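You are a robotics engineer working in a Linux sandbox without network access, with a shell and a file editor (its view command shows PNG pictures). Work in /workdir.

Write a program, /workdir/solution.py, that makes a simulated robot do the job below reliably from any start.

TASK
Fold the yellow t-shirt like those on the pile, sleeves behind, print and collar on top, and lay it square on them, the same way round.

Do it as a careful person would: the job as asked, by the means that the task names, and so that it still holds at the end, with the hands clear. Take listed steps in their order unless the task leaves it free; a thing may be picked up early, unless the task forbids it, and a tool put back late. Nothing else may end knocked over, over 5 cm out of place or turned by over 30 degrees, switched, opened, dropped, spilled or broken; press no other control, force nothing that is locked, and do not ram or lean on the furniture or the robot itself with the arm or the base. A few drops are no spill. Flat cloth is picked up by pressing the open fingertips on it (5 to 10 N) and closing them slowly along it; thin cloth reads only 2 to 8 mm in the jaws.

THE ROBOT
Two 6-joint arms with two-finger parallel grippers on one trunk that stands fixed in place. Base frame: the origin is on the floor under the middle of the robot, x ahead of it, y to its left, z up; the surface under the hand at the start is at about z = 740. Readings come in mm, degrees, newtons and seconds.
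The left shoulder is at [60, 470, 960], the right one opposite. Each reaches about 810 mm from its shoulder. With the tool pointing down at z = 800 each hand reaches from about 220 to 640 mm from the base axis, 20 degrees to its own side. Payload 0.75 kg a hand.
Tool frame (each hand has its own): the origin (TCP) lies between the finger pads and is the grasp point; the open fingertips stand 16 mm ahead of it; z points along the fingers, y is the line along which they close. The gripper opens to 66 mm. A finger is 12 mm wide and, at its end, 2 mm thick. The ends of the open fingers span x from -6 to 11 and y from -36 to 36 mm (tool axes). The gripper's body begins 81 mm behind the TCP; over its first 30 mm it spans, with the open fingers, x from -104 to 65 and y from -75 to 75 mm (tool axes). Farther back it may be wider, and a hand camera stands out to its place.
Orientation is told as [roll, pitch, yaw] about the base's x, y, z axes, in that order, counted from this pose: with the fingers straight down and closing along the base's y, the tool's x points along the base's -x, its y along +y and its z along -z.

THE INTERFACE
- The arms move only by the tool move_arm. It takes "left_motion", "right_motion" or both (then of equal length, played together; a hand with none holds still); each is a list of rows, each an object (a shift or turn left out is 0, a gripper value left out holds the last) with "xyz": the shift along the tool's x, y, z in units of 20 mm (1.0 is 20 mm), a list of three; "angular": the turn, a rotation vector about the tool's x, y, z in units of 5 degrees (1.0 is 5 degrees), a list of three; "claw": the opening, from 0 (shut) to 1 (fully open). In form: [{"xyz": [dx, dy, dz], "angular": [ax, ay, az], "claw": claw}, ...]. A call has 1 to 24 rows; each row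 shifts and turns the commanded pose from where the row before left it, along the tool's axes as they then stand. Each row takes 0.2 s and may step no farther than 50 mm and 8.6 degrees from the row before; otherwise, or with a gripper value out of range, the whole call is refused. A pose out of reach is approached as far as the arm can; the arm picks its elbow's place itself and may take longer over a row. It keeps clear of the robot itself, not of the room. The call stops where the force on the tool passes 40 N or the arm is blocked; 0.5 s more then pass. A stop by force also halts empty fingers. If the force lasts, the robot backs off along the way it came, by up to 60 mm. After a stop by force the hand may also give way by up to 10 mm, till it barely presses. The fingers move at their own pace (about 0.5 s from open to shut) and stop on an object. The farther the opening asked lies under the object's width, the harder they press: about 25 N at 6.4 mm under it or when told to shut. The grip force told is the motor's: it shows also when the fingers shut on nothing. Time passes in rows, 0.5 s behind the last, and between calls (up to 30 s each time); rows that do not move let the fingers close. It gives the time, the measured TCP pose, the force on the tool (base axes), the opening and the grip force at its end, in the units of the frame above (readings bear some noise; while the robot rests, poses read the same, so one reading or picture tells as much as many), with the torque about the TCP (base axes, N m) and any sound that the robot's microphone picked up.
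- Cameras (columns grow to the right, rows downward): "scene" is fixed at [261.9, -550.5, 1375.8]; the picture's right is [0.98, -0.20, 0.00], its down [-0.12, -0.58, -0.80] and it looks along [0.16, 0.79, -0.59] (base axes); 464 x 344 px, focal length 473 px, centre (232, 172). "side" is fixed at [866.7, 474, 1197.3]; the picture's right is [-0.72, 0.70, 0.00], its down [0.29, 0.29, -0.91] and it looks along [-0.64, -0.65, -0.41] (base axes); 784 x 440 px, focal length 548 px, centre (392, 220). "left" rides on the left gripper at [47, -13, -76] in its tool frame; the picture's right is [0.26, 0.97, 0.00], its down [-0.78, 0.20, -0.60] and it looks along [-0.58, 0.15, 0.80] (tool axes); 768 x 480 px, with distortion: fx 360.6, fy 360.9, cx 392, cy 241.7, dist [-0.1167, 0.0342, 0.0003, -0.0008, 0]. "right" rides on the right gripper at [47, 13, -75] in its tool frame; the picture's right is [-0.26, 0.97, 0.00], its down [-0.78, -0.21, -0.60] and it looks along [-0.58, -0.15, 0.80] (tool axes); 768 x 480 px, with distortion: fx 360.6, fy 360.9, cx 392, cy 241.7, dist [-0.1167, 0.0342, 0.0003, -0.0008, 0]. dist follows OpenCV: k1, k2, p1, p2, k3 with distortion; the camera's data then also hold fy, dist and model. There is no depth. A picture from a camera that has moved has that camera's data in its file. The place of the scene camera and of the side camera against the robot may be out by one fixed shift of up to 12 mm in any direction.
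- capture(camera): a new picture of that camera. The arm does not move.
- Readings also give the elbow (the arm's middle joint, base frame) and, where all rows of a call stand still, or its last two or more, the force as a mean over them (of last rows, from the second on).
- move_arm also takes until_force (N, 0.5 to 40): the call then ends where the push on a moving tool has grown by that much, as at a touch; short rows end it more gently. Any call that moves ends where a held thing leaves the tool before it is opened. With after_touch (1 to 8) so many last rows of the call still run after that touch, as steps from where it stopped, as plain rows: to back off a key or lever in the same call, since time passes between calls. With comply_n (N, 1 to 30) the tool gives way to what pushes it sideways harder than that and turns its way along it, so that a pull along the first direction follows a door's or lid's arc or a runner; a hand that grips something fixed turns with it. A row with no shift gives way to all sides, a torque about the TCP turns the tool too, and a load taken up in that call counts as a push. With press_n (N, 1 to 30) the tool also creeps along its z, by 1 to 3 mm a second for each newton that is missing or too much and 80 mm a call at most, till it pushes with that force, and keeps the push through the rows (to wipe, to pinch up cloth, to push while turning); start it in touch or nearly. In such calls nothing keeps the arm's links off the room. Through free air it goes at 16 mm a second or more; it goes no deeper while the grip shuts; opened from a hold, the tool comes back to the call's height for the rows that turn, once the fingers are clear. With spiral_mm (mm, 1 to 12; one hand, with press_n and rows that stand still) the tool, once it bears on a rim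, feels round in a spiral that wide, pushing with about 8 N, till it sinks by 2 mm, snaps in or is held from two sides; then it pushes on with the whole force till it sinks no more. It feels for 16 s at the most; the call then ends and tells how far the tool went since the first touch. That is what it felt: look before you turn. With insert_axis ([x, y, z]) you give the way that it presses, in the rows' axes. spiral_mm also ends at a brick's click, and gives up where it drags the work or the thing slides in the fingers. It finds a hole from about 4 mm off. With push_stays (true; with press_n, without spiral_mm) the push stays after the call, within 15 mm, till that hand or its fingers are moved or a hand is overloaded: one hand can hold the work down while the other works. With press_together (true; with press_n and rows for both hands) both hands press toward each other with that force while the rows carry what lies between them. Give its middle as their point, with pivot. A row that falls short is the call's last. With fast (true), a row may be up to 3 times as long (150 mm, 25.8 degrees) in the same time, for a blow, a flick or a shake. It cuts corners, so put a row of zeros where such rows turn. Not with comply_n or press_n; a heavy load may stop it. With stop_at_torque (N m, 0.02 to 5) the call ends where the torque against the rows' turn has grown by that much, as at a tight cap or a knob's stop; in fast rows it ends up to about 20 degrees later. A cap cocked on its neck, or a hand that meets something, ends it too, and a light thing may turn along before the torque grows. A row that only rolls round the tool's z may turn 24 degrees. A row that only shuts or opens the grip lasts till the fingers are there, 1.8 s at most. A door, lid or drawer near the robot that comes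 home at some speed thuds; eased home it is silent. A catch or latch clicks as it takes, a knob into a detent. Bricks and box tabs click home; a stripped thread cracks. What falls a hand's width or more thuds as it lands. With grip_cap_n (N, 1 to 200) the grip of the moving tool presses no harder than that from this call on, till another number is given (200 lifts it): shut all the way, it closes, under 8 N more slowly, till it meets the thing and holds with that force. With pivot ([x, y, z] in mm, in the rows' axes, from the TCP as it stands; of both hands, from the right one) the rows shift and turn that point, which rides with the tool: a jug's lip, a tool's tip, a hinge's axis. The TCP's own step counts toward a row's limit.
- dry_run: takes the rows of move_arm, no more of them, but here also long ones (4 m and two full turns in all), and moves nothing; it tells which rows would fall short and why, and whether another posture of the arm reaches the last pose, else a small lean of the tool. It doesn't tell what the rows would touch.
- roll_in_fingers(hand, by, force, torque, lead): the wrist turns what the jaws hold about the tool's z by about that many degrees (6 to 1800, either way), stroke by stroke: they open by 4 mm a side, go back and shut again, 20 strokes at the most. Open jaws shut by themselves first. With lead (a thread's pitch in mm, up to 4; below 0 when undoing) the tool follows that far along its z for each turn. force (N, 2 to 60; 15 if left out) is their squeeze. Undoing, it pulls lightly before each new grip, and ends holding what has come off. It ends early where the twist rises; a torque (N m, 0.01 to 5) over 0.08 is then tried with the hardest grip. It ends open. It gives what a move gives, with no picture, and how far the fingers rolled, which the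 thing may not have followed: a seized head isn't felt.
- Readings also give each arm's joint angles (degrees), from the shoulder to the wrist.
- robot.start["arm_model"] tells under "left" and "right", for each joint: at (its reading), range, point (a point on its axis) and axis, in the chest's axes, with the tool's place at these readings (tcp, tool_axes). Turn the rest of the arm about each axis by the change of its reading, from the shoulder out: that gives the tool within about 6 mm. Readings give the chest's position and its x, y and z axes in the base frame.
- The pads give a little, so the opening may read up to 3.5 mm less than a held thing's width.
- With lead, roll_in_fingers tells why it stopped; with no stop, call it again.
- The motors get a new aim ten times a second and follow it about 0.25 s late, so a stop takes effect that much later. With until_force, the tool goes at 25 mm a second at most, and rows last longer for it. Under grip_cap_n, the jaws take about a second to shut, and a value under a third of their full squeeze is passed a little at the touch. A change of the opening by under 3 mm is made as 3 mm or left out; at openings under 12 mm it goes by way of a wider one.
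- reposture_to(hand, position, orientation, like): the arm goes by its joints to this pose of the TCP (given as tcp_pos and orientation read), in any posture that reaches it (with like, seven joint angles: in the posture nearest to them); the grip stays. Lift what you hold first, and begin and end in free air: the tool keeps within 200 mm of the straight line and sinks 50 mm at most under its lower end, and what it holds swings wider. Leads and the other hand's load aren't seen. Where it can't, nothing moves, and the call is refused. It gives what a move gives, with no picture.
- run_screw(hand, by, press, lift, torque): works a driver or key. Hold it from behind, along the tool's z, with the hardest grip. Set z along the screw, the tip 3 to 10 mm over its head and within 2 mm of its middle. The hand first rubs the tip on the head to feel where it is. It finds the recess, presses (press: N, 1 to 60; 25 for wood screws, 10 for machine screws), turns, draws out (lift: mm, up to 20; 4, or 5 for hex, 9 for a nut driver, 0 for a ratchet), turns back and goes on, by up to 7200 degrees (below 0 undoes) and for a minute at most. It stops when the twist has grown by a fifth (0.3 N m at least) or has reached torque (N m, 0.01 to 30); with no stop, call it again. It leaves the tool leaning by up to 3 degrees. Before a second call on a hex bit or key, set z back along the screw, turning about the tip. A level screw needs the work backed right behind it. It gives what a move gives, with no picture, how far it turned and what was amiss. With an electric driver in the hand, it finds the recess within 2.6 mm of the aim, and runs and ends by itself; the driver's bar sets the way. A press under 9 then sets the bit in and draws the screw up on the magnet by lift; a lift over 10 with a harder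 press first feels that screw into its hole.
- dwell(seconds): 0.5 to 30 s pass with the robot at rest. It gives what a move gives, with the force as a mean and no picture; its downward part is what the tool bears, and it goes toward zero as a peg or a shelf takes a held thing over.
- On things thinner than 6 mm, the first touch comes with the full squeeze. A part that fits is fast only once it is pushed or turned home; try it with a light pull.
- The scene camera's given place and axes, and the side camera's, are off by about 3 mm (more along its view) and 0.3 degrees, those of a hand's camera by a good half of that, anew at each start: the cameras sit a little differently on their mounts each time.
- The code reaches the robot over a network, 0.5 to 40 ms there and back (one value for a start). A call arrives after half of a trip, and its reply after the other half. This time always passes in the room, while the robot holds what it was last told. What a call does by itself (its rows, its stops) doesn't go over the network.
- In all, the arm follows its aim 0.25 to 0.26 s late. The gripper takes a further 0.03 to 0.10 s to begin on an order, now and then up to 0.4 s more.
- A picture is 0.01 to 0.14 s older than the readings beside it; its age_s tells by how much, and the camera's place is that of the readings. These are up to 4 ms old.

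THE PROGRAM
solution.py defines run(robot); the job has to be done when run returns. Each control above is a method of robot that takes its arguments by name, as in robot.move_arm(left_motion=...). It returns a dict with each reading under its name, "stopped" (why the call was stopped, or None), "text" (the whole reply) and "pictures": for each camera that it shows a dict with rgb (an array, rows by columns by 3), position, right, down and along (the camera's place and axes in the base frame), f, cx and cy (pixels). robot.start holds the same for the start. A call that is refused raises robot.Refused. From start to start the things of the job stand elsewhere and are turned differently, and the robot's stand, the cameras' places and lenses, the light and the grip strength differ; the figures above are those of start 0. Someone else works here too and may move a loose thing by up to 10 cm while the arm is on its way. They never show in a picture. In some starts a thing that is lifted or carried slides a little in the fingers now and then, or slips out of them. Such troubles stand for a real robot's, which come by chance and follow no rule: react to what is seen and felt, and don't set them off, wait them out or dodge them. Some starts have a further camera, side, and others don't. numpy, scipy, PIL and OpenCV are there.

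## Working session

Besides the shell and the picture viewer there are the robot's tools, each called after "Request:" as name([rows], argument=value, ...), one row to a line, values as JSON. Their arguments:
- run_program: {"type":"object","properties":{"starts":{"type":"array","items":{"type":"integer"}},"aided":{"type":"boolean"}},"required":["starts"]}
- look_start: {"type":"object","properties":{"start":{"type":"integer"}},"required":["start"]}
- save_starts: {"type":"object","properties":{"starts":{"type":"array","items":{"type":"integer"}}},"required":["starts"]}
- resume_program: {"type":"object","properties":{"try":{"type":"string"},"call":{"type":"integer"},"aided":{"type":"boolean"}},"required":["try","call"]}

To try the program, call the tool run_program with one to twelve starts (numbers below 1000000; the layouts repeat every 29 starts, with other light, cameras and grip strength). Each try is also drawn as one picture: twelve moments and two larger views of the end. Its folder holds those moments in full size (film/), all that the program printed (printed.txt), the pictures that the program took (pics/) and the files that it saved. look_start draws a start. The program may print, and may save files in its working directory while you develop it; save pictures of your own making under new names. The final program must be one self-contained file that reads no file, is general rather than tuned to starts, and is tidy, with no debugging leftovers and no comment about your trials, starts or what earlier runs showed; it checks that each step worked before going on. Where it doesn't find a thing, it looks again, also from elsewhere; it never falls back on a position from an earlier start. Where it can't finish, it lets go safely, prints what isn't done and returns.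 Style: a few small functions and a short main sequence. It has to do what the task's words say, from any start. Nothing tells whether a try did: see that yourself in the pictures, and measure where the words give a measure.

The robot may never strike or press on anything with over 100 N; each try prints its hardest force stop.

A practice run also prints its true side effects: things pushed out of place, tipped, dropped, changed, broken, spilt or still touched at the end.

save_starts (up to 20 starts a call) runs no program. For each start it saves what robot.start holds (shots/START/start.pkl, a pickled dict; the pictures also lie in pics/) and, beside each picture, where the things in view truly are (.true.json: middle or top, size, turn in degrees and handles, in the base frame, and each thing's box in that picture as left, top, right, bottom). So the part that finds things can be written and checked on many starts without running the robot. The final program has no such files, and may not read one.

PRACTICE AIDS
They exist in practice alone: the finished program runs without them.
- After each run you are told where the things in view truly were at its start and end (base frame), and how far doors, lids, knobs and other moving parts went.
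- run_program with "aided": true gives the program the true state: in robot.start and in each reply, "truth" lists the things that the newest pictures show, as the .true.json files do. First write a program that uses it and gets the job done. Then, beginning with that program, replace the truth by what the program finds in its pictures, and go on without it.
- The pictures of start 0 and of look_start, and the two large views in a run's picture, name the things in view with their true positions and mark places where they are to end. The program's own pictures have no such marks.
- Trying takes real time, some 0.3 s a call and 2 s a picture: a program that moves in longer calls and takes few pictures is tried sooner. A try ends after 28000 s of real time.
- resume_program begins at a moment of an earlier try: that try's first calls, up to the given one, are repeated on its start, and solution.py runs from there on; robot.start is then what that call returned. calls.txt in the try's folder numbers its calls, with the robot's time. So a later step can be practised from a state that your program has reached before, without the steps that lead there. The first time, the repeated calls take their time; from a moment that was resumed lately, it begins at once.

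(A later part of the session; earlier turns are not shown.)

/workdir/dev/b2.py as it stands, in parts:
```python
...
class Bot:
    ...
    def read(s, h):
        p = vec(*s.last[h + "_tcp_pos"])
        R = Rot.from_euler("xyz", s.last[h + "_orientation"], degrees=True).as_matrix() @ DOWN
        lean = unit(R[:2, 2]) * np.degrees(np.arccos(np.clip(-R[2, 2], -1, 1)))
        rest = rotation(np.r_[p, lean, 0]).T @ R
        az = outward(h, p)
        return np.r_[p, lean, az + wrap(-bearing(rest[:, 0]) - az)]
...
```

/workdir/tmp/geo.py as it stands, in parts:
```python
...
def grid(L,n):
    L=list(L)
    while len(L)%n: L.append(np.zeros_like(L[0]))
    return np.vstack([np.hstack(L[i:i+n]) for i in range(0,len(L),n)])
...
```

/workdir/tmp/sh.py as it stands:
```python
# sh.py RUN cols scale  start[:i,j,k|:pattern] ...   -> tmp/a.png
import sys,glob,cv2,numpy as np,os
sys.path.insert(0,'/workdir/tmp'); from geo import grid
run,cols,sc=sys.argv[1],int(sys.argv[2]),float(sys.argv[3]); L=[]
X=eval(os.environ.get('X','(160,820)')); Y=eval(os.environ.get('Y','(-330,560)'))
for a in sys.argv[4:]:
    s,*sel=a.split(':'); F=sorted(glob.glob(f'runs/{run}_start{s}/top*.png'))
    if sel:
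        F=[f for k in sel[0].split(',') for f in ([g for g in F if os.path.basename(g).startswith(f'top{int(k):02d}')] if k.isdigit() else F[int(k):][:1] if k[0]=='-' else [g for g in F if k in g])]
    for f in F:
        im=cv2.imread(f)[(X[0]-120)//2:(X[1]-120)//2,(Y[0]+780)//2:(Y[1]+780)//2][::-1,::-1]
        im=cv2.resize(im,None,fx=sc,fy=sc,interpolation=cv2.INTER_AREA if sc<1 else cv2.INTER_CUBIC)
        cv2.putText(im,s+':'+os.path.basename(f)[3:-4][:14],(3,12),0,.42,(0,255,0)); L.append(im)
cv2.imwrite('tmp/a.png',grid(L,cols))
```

```bash
cd /workdir && grep -n "def slide" -A26 tmp/c_job_v2.py | head -40; python3 - <<'EOF'
import cv2,numpy as np,sys,glob
sys.path.insert(0,'tmp'); from geo import grid
L=[cv2.imread(f'runs/052_start11/pics/{n}_right.png') for n in ('106','115','117','122')]
L=[cv2.resize(a,None,fx=.9,fy=.9) for a in L]
F=sorted(glob.glob('runs/052_start11/film/*')); print(F)
cv2.imwrite('tmp/a.png',grid(L,2))
EOF
```

```text
273:def slide_pile(arms, start, end):
274-    """Pushes the pile along an arc, with both fingertips where the line of its drag meets its side."""
275-    turn, chord = bearing(end.axis / start.axis), end.origin - start.origin
276-    if abs(chord) < 15:
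277-        return
278-    way = chord / start.axis / heading(turn / 2)
279-    side = -np.sign(way.imag)
280-    offset = (88 ** 2 * np.radians(turn) + side * WIDTH / 2 * way.real) / way.imag
281-    contact = complex(np.clip(offset, -70, 70), side * (WIDTH / 2 + 3))
282-    path = []
283-    for k, gap in (0, 38), *((k, 0) for k in np.linspace(0, 1, 6)):
284-        frame = Frame(start.origin + k * chord * heading((k - 1) * turn / 2), start.axis * heading(k * turn))
285-        path.append(touching("right", frame.world(contact + 1j * side * gap), bearing(frame.axis) - 90 * side, 25, 12))
286-    arms.swift({"right": raised(path[0], 100)})
287-    arms.go({"right": path}, step=[30] + [22] * 6)
288-    back = 25j * side * end.axis
289-    arms.go({"right": [arms.goal["right"] + [back.real, back.imag, up, 0, 0, 0] for up in (10, 120)]}, step=40)
290-
291-
292-def lay_on_pile(arms, shirt, pile):
293-    """Lifts the shirt by the corners of its fold, hangs its collar over the pile's far edge and draws it flat."""
294-    frame, length, width, _ = shirt
295-    half, fold, sides = width / 2 - 25, VAR["deep"] - length / 2, {"left": -1, "right": 1}
296-    poses = take(arms, {hand: Bite(frame.world(complex(fold, side * half)), frame.axis, frame.axis, 40 + VAR["deep"], 20)
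297-                        for hand, side in sides.items()}, press=7, thickness=4)
298-    turn = bearing(-pile.axis / frame.axis)
299-    way = [(frame.world(fold - ahead), height, 0, 0) for ahead, height in ((10, 60), (20, 180), (15, 290))]
['runs/052_start11/film/00_0s.png', 'runs/052_start11/film/01_20s.png', 'runs/052_start11/film/02_40s.png', 'runs/052_start11/film/03_57s.png', 'runs/052_start11/film/04_82s.png', 'runs/052_start11/film/05_102s.png', 'runs/052_start11/film/06_125s.png', 'runs/052_start11/film/07_146s.png', 'runs/052_start11/film/08_169s.png', 'runs/052_start11/film/09_202s.png', 'runs/052_start11/film/10_229s.png', 'runs/052_start11/film/11_254s.png']
```

View /workdir/tmp/a.png

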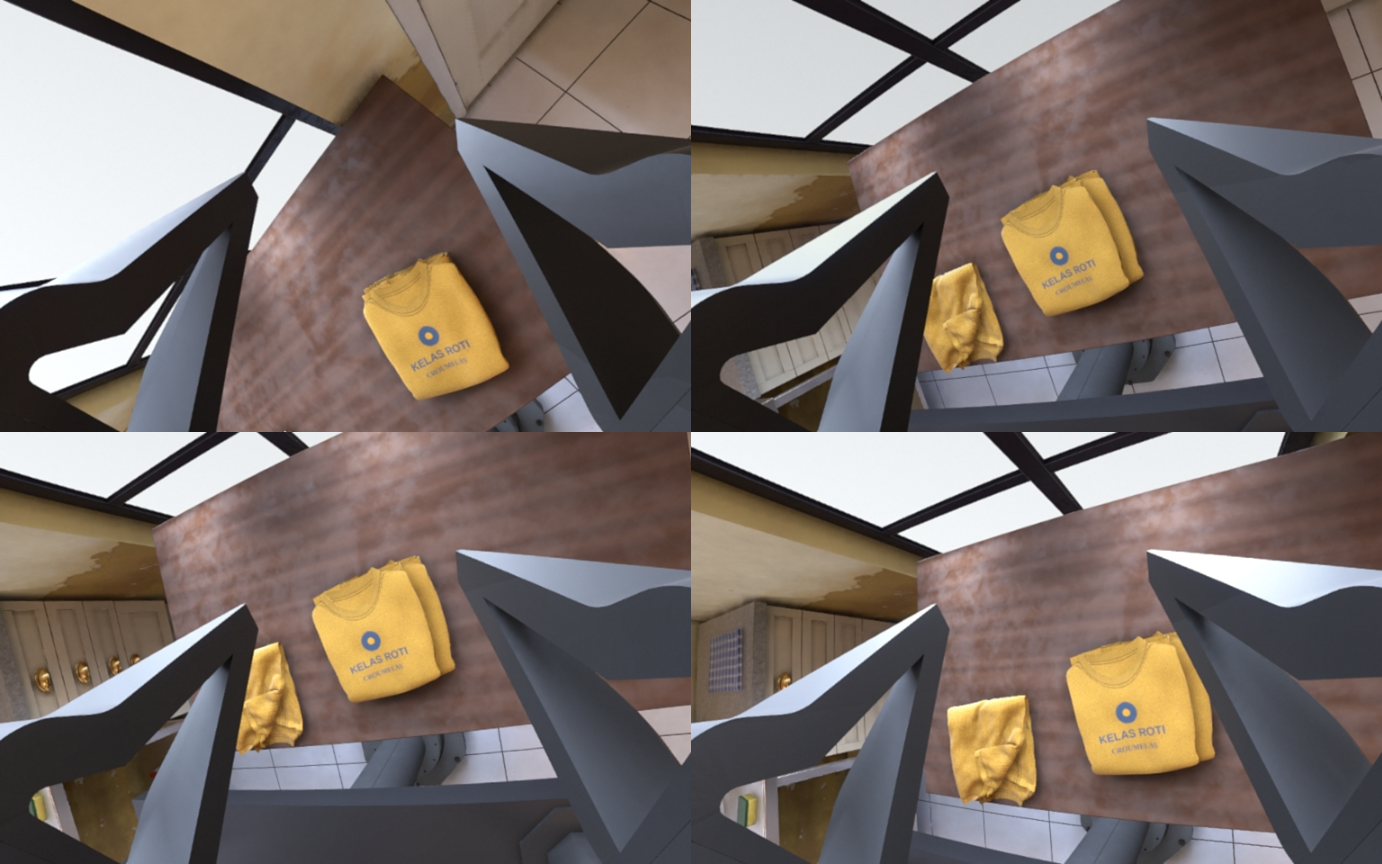

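```bash
cd /workdir && python3 tmp/hc.py 052 0 5 7 8 12 22 11; X="(220,560)" Y="(-40,300)" python3 tmp/sh.py 052 6 1.6 0:10 5:10 7:10 8:10 12:10 22:10 >/dev/null; cp tmp/a.png tmp/a1.png;  X="(220,560)" Y="(-100,240)" python3 tmp/sh.py 052 6 1.6 0:9 5:9 7:9 8:9 12:9 22:9; cp tmp/a.png tmp/a2.png; X="(220,560)" Y="(-120,440)" python3 tmp/sh.py 052 6 1 0:7 5:7 7:7 8:7 12:7 22:7; python3 - <<'EOF'
import cv2,numpy as np
L=[cv2.imread(f'/workdir/tmp/{n}.png') for n in ('a','a2','a1')]; w=max(a.shape[1] for a in L)
cv2.imwrite('/workdir/tmp/a.png',np.vstack([np.pad(a,((0,0),(0,w-a.shape[1]),(0,0))) for a in L]))
EOF
```

```text
  0 down ( 113  -39  2) ( 105   35 16) (   5  -74 11) (   7   45 16) (  96  -20  2) ('234.7', '204.7')
    pile (  92  115 42) (  81  -83 47) (  40   35 57) (  43  -15 46) ( 101   11 43) top 83.0 open 0.29 grips ['4.2', '6.3']
  5 down ( 115  -24  2) ( 100    2 13) (   6  -77 11) (   0   55 15) (  87  -18  2) ('241.4', '189.9')
    pile ( 113   51 47) (  94  -59 48) (  53   60 63) (  24  -55 51) ( 112    7 48) top 81.0 open 0.25 grips ['5.3', '4.6']
  7 down ( 114  -19  3) (  97   47 10) (  20  -77  8) (  13   51 15) ( 100   -3  2) ('234.2', '195.6')
    pile ( 103   54 47) (  76  -76 48) (  63   53 66) (  23  -46 51) ( 116    7 43) top 82.0 open 0.26 grips ['6.6', '3.5']
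  8 down ( 108  -14  2) ( 106   16  9) (  11  -77 13) (  15   58 16) (  93  -10  1) ('241.1', '196.9')
    pile ( 100   80 47) (  79  -48 54) (  57   47 57) (  36  -49 63) ( 107    5 43) top 83.0 open 0.27 grips ['6.0', '4.5']
 12 down ( 115  -44 12) (  93   18 24) (  19  -82  7) (  15   61 19) ( 101  -22  2) ('224.5', '184.9')
    pile (  87   83 43) (  79  -63 51) (  37   60 73) (  31  -57 61) ( 111    2 44) top 85.0 open 0.25 grips ['4.3', '6.2']
 22 down ( 119  -12  2) ( 126   42  5) (   6  -67 11) (   6   53 14) (  95   -8  2) ('234.5', '194.6')
    pile (  92   56 49) ( 103  -95 51) (  22   52 57) (  16  -52 47) (  96   15 55) top 79.0 open 0.26 grips ['6.3', '6.0']
 11 down ( 116  -47 10) (  67  -17 34) (  11  -61  8) (  28   26 14) ( 111   -4  2) ('230.1', '215.6')
    pile (  78   86 44) (  92  -32 45) (  35   36 62) (  88    9 47) ( 126   -9 20) top 93.0 open 0.29 grips ['3.3', '4.1']
```

View /workdir/tmp/a.png

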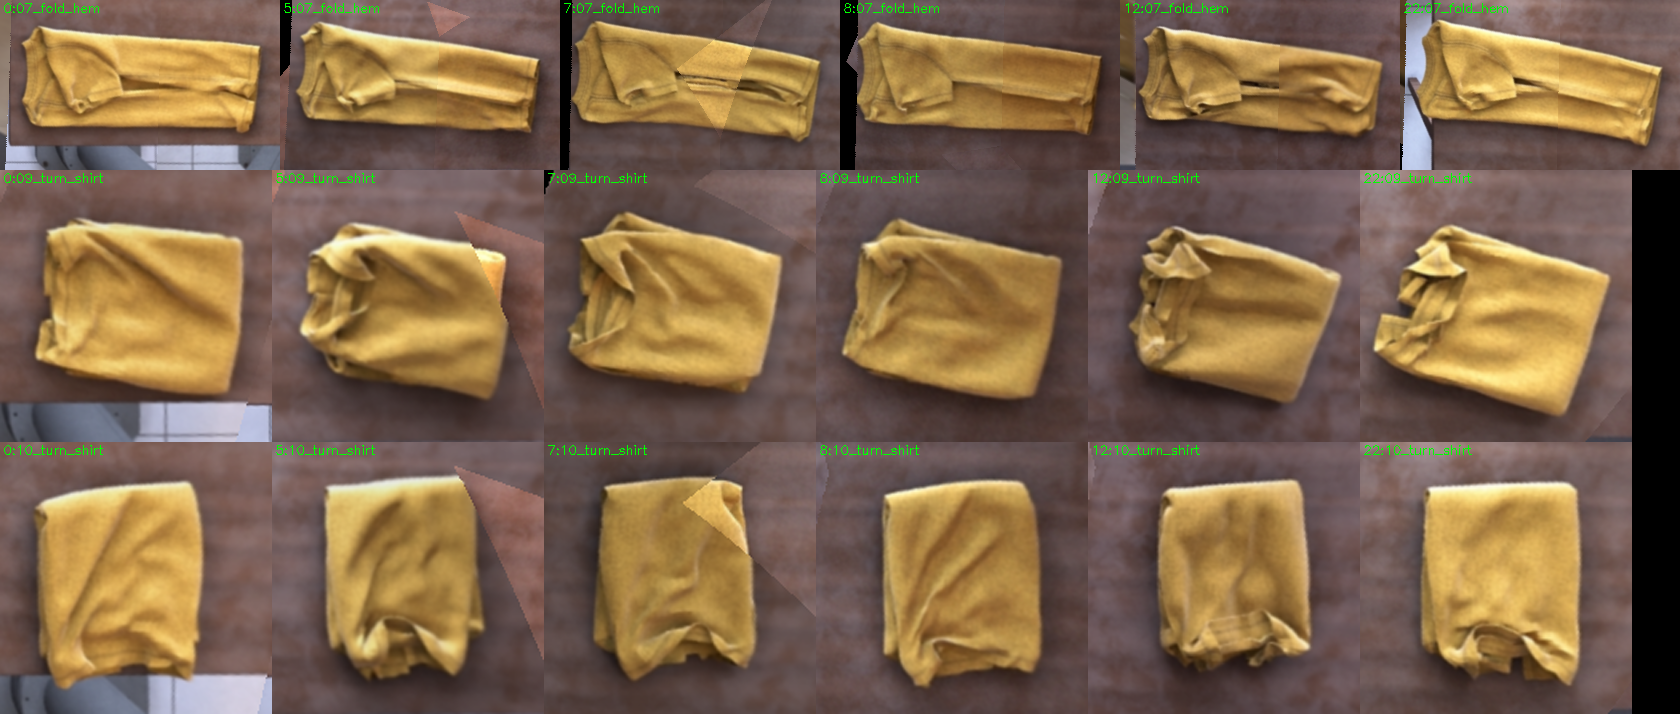

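```bash
cd /workdir && for s in 0 5 7 8 12 22; do python3 - $s <<'EOF'
import sys,re
L=open(f'runs/052_start{sys.argv[1]}/log.txt').read().split('\n'); o=[]
for i,l in enumerate(L):
    if 'truth {' in l:
        t=eval(l[l.index('{'):l.index('}')+1]); o.append(f"{L[i-1].split()[4][:9]}:{t['top_z']-740:.0f}/{t['lies_open']}")
print(sys.argv[1],*o)
EOF
done; grep "truth {" runs/052_start5/log.txt | tail -1 | cut -c1-700; python3 - <<'EOF'
import cv2,glob,numpy as np,sys
sys.path.insert(0,'tmp'); from geo import grid
a=cv2.imread('runs/052_start5/film.png'); print(a.shape)
L=[]
for s in 5,7,8,12:
    a=cv2.imread(f'runs/052_start{s}/film.png'); L.append(a[int(a.shape[0]*.55):])
cv2.imwrite('tmp/a.png',cv2.resize(np.vstack(L[:2]),None,fx=1,fy=1))
EOF
```

```text
0 None:107/0.16 None:107/0.16 spread:309/0.27 lay_out:39/0.7 fold_near:32/0.71 fold_near:29/0.71 fold_hem:32/0.46 stack:49/0.25 turn_shir:49/0.25 turn_shir:48/0.25 stack:48/0.25 slide_pil:48/0.25 stack:48/0.25 inspect:83/0.29 slide_pil:83/0.29 slide_pil:83/0.29 slide_pil:83/0.29
5 None:106/0.16 None:106/0.16 spread:298/0.31 lay_out:39/0.62 fold_near:27/0.79 fold_near:30/0.71 fold_hem:32/0.44 stack:47/0.24 turn_shir:47/0.24 turn_shir:43/0.24 stack:43/0.24 slide_pil:43/0.24 stack:43/0.24 inspect:81/0.25 slide_pil:81/0.25
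7 None:107/0.16 None:107/0.16 spread:304/0.24 lay_out:38/0.61 fold_near:27/0.74 fold_near:26/0.71 fold_hem:38/0.47 stack:45/0.24 turn_shir:45/0.24 turn_shir:43/0.25 stack:43/0.25 stack:43/0.25 stack:43/0.25 stack:43/0.25 slide_pil:43/0.25 slide_pil:43/0.25 slide_pil:43/0.25 stack:43/0.25 inspect:82/0.26 slide_pil:82/0.26
8 None:107/0.16 None:107/0.16 spread:303/0.22 lay_out:40/0.69 fold_near:34/0.71 fold_near:24/0.73 fold_hem:29/0.45 stack:41/0.24 turn_shir:41/0.24 turn_shir:40/0.25 stack:40/0.25 stack:40/0.25 slide_pil:40/0.25 slide_pil:40/0.25 stack:40/0.25 inspect:83/0.27 slide_pil:83/0.27
12 None:106/0.16 None:106/0.16 spread:306/0.29 lay_out:47/0.61 fold_near:28/0.75 fold_near:35/0.7 fold_hem:39/0.43 stack:63/0.22 turn_shir:63/0.22 turn_shir:62/0.22 stack:62/0.22 slide_pil:62/0.22 stack:62/0.22 inspect:85/0.25 slide_pil:84/0.26
22 None:107/0.16 None:107/0.16 spread:309/0.22 lay_out:37/0.67 fold_near:24/0.75 fold_near:25/0.71 fold_hem:32/0.45 stack:49/0.25 turn_shir:49/0.25 turn_shir:51/0.25 stack:51/0.25 slide_pil:51/0.25 slide_pil:51/0.25 stack:51/0.25 inspect:79/0.26 slide_pil:79/0.27
187s #116   truth {'centre': [455.0, -324.0, 795.0], 'corners': [[342.0, -414.0, 801.0], [551.0, -429.0, 800.0], [571.0, -240.0, 803.0], [352.0, -241.0, 810.0]], 'top_z': 821.0, 'own_corners': [[572.0, -279.0, 787.0], [559.0, -389.0, 788.0], [511.0, -273.0, 803.0], [489.0, -389.0, 791.0]], 'lies_open': 0.25, 'neck': [574.0, -322.0, 788.0]} []
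(1000, 1280, 3)
```

View /workdir/tmp/a.png

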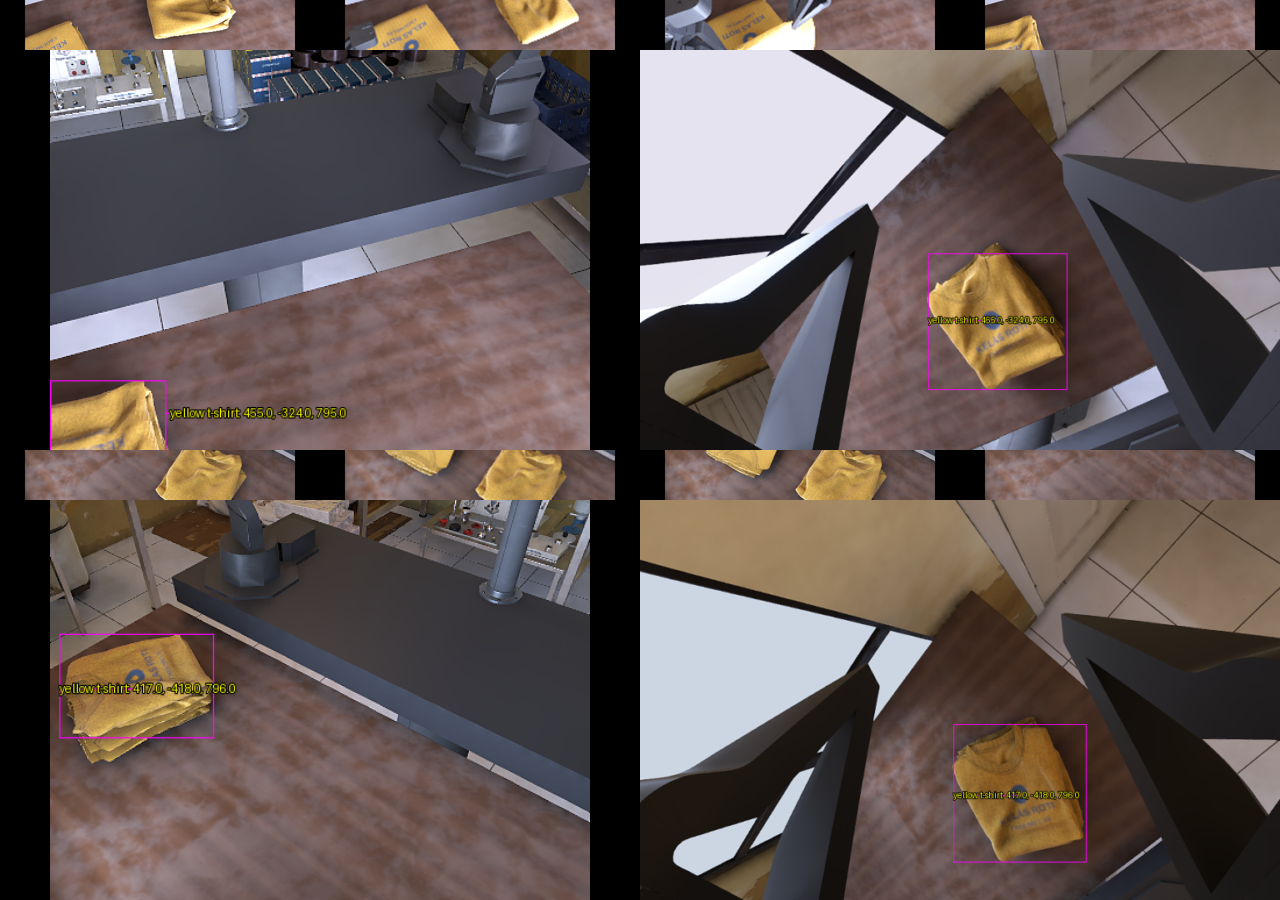

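```bash
cd /workdir && X="(200,760)" Y="(-300,560)" python3 tmp/sh.py 052 5 .8 28:3,4,5,6,7,8,9 18:10,11,12,13,14,15,16 10:5; ls runs/052_start18/top*; grep -v "LOOK\|truth" runs/052_start28/log.txt | sed -n '/diagonal/,/flat True/p' | cut -c1-120
```

```text
runs/052_start18/top01_None.png
runs/052_start18/top02_None.png
runs/052_start18/top03_spread.png
runs/052_start18/top04_lay_out.png
runs/052_start18/top05_fold_near_side.png
runs/052_start18/top06_fold_near_side.png
runs/052_start18/top07_fold_hem.png
runs/052_start18/top08_stack.png
runs/052_start18/top09_turn_shirt.png
runs/052_start18/top10_None.png
runs/052_start18/top11_None.png
runs/052_start18/top12_spread.png
runs/052_start18/top13_lay_out.png
runs/052_start18/top14_fold_near_side.png
runs/052_start18/top15_fold_near_side.png
runs/052_start18/top16_fold_near_side.png
runs/052_start18/top17_fold_near_side.png
45s #29 diagonal True False -136.2 116048.0
48s #30   . left 6 [ 539.  160.  846.    0.    0. -136.] err [-1.  0.  3.] F [-10.   7.  -1.] w 40.3
49s #31   . left 2 [ 539.  160.  784.    0.    0. -136.] err [ 3. -2.  6.] F [-1.  1.  2.] w 40.3
50s #32   . left 3 [ 536.  162.  746.    0.    0. -136.] err [ 5. -4. 12.] F [ 3. -1.  9.] w 40.3
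52s #33   . left 1 [ 536.  162.  746.    0.    0. -136.] err [ 5. -5. 12.] F [-1.  1.  8.] w 3.0
56s #34   . left 19 [ 780.  280. 1185.   84.  -21.  -90.] err [ 1. -5. -8.] F [-10.   3.  -2.] w 3.0
56s #34   . right 19 [ 690. -130. 1185.   67.   32.   90.] err [ 1.  4. -6.] F [-9. -5. -3.] w 3.0
61s #35   . left 18 [328. 280. 764.  22.   0. -90.] err [ 3. -4.  7.] F [ 1. -1.  2.] w 3.0
61s #35   . right 18 [ 308. -130.  764.   22.    0.   90.] err [9. 0. 5.] F [1. 1. 2.] w 3.0
62s #36   . left 1 [328. 280. 764.  22.   0. -90.] err [ 2. -2.  5.] F [ 1. -0.  2.] w 28.1
62s #36   . right 1 [ 308. -130.  764.   22.    0.   90.] err [ 8. -1.  4.] F [2. 2. 2.] w 28.1
63s #37   . left 4 [300. 280. 859.  22.   0. -90.] err [-0.  3. -0.] F [-2.  1. -4.] w 28.1
63s #37   . right 4 [ 280. -130.  859.   22.    0.   90.] err [ 3. -8. -8.] F [-0. -2. -4.] w 28.1
63s #37 STEP fold_near_side
65s #38   . left 6 [ 540.  450. 1270.   36.   -2. -162.] err [-2.  6.  0.] F [-6. -1. -8.] w 66.1
65s #38   . right 6 [ 520. -215. 1270.   39.   22.  189.] err [-0.  0. -4.] F [-8. -4. -8.] w 66.1
65s #41 flat True (411+332j) -86.8 -86.6 113.7 103.7 (385+85j)
```

View /workdir/tmp/a.png

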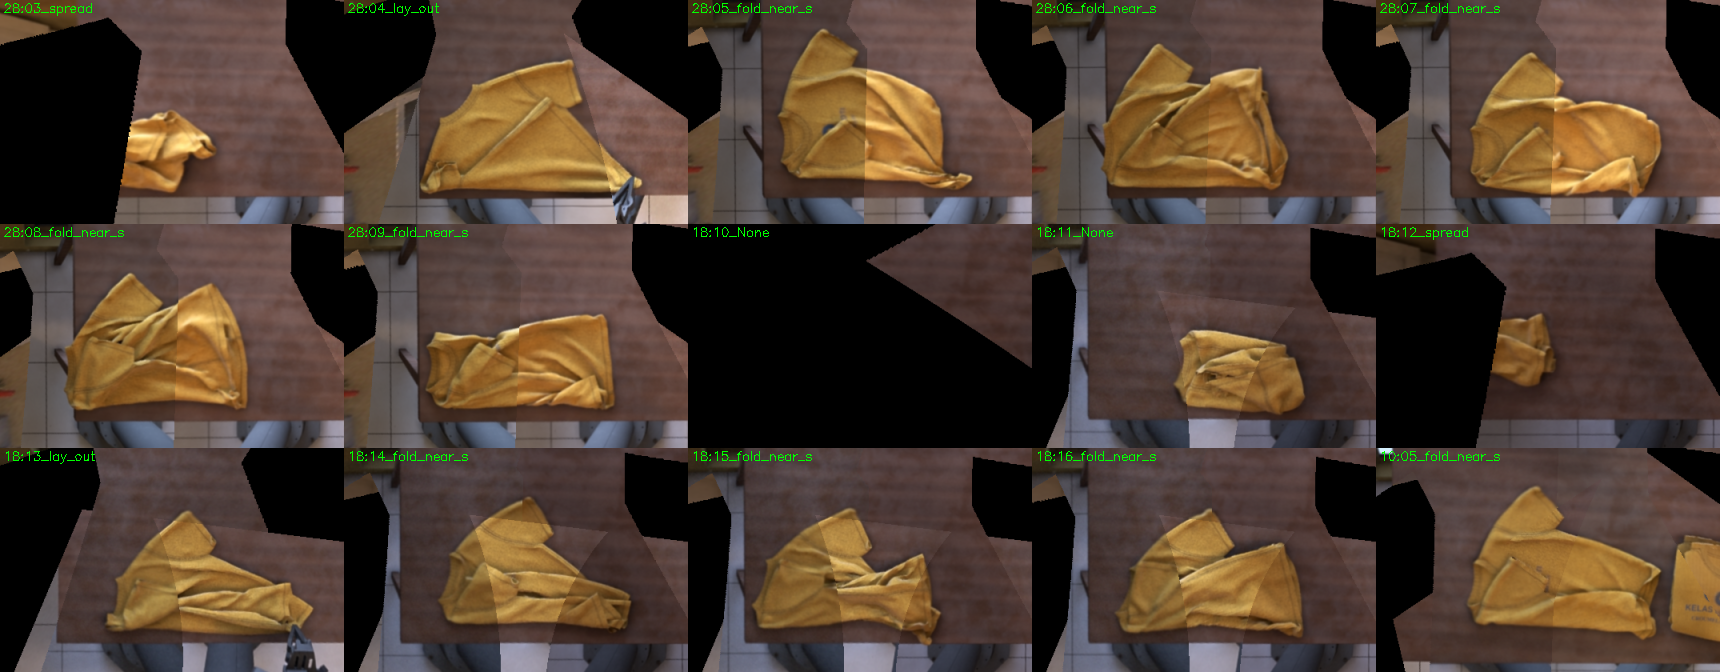

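```bash
cd /workdir && python3 - <<'EOF'
import glob,re
for r in ('046','047','048','052'):
  for f in sorted(glob.glob(f'runs/{r}_start*/log.txt')):
    o=[]
    for l in open(f):
        p=l.split()
        if ' diagonal ' in l: o.append(f"D{p[3][0]}{p[4][0]}{float(p[6])/1000:.0f}")
        elif ' flat ' in l:
            z=complex(p[9]); o.append(f"{'F' if p[3]=='True' else 'B'}(h{float(p[7]):.0f} w{float(p[8]):.0f} {z.real:.0f},{z.imag:.0f})")
        elif ' strip ' in l: o.append('STRIP')
        elif 'SETBACK' in l and (not o or o[-1]!='X'): o.append('X')
    if r in('048','052') : print(f[5:-8].replace('_start',':'),*o)
EOF
```

```text
048:0 X
048:10 X DTF103 F(h97 w4 462,182) B(h104 w5 499,122) STRIP
048:11 DTF118 X DTF90 F(h90 w4 459,225) B(h104 w5 451,157) STRIP
048:12 DTF107 F(h90 w12 463,190) B(h89 w11 487,154) STRIP X
048:18 DTF122 F(h92 w6 454,210) B(h97 w3 498,153) STRIP
048:22 DTF120 F(h88 w9 450,199) B(h106 w4 470,149) STRIP
048:28 DTF120 F(h94 w10 468,145) B(h91 w7 471,156) STRIP
048:5 DTF117 F(h87 w8 441,239) B(h101 w6 501,146) STRIP X
048:6 DTF132 F(h101 w7 478,74) B(h102 w4 488,174) STRIP
048:7 DTF107 F(h81 w19 451,172) B(h102 w6 501,139) STRIP X
048:8 DTF119 F(h83 w5 448,219) B(h93 w6 492,148) STRIP
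048:9 DTF123 F(h94 w7 457,185) B(h98 w7 480,142) STRIP X DTF82 DFT115 DTF110 F(h87 w5 436,180) B(h96 w8 492,133) STRIP
052:0 DTF127 F(h101 w4 472,147) B(h103 w3 488,152) STRIP
052:10 DTF131 F(h95 w4 473,67) B(h102 w5 474,143) STRIP
052:11 DTF110 F(h94 w12 453,207) B(h117 w3 454,161) STRIP
052:12 DTF115 F(h87 w10 455,181) B(h98 w11 485,145) STRIP
052:18 DTF108 F(h102 w12 460,172) B(h99 w7 498,162) STRIP X DTF92 F(h116 w16 462,-37) B(h135 w8 415,8) F(h109 w20 406,92) X
052:22 DTF121 F(h81 w12 450,206) B(h98 w11 477,145) STRIP
052:28 DTF116 F(h114 w104 385,85) B(h104 w3 401,189) F(h101 w16 472,66) B(h93 w17 384,192) X
052:5 DTF116 F(h92 w6 447,220) B(h109 w7 496,135) STRIP
052:6 DTF117 F(h104 w9 461,159) B(h108 w5 495,143) STRIP
052:7 DTF111 F(h89 w9 461,175) B(h94 w10 482,164) STRIP
052:8 DTF128 F(h95 w13 475,149) B(h100 w7 491,155) STRIP
052:9 DTF122 F(h101 w12 458,161) B(h110 w3 500,135) STRIP X
```

```bash
cd /workdir && cat tmp/ed.py; cp src/c_job.py tmp/c_job_v3.py; cp src/b_see.py tmp/b_see_v3.py; cp src/a_move.py tmp/a_move_v3.py; X="(160,930)" Y="(-780,100)" python3 tmp/sh.py 052 4 .9 10:-1,-2 9:-1,-3
```

```text
def sub(f,a,b,n=1):
    s=open(f).read(); assert s.count(a)>=1,(f,a); open(f,'w').write(s.replace(a,b) if n==0 else s.replace(a,b,n))
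def cut(f,a,b,new):
    s=open(f).read(); i=s.index(a); j=s.index(b,i) if b else len(s); open(f,'w').write(s[:i]+new+s[j:])
A,B,C,D=(f'/workdir/src/{n}.py' for n in ('a_move','b_see','c_job','dbg'))
```

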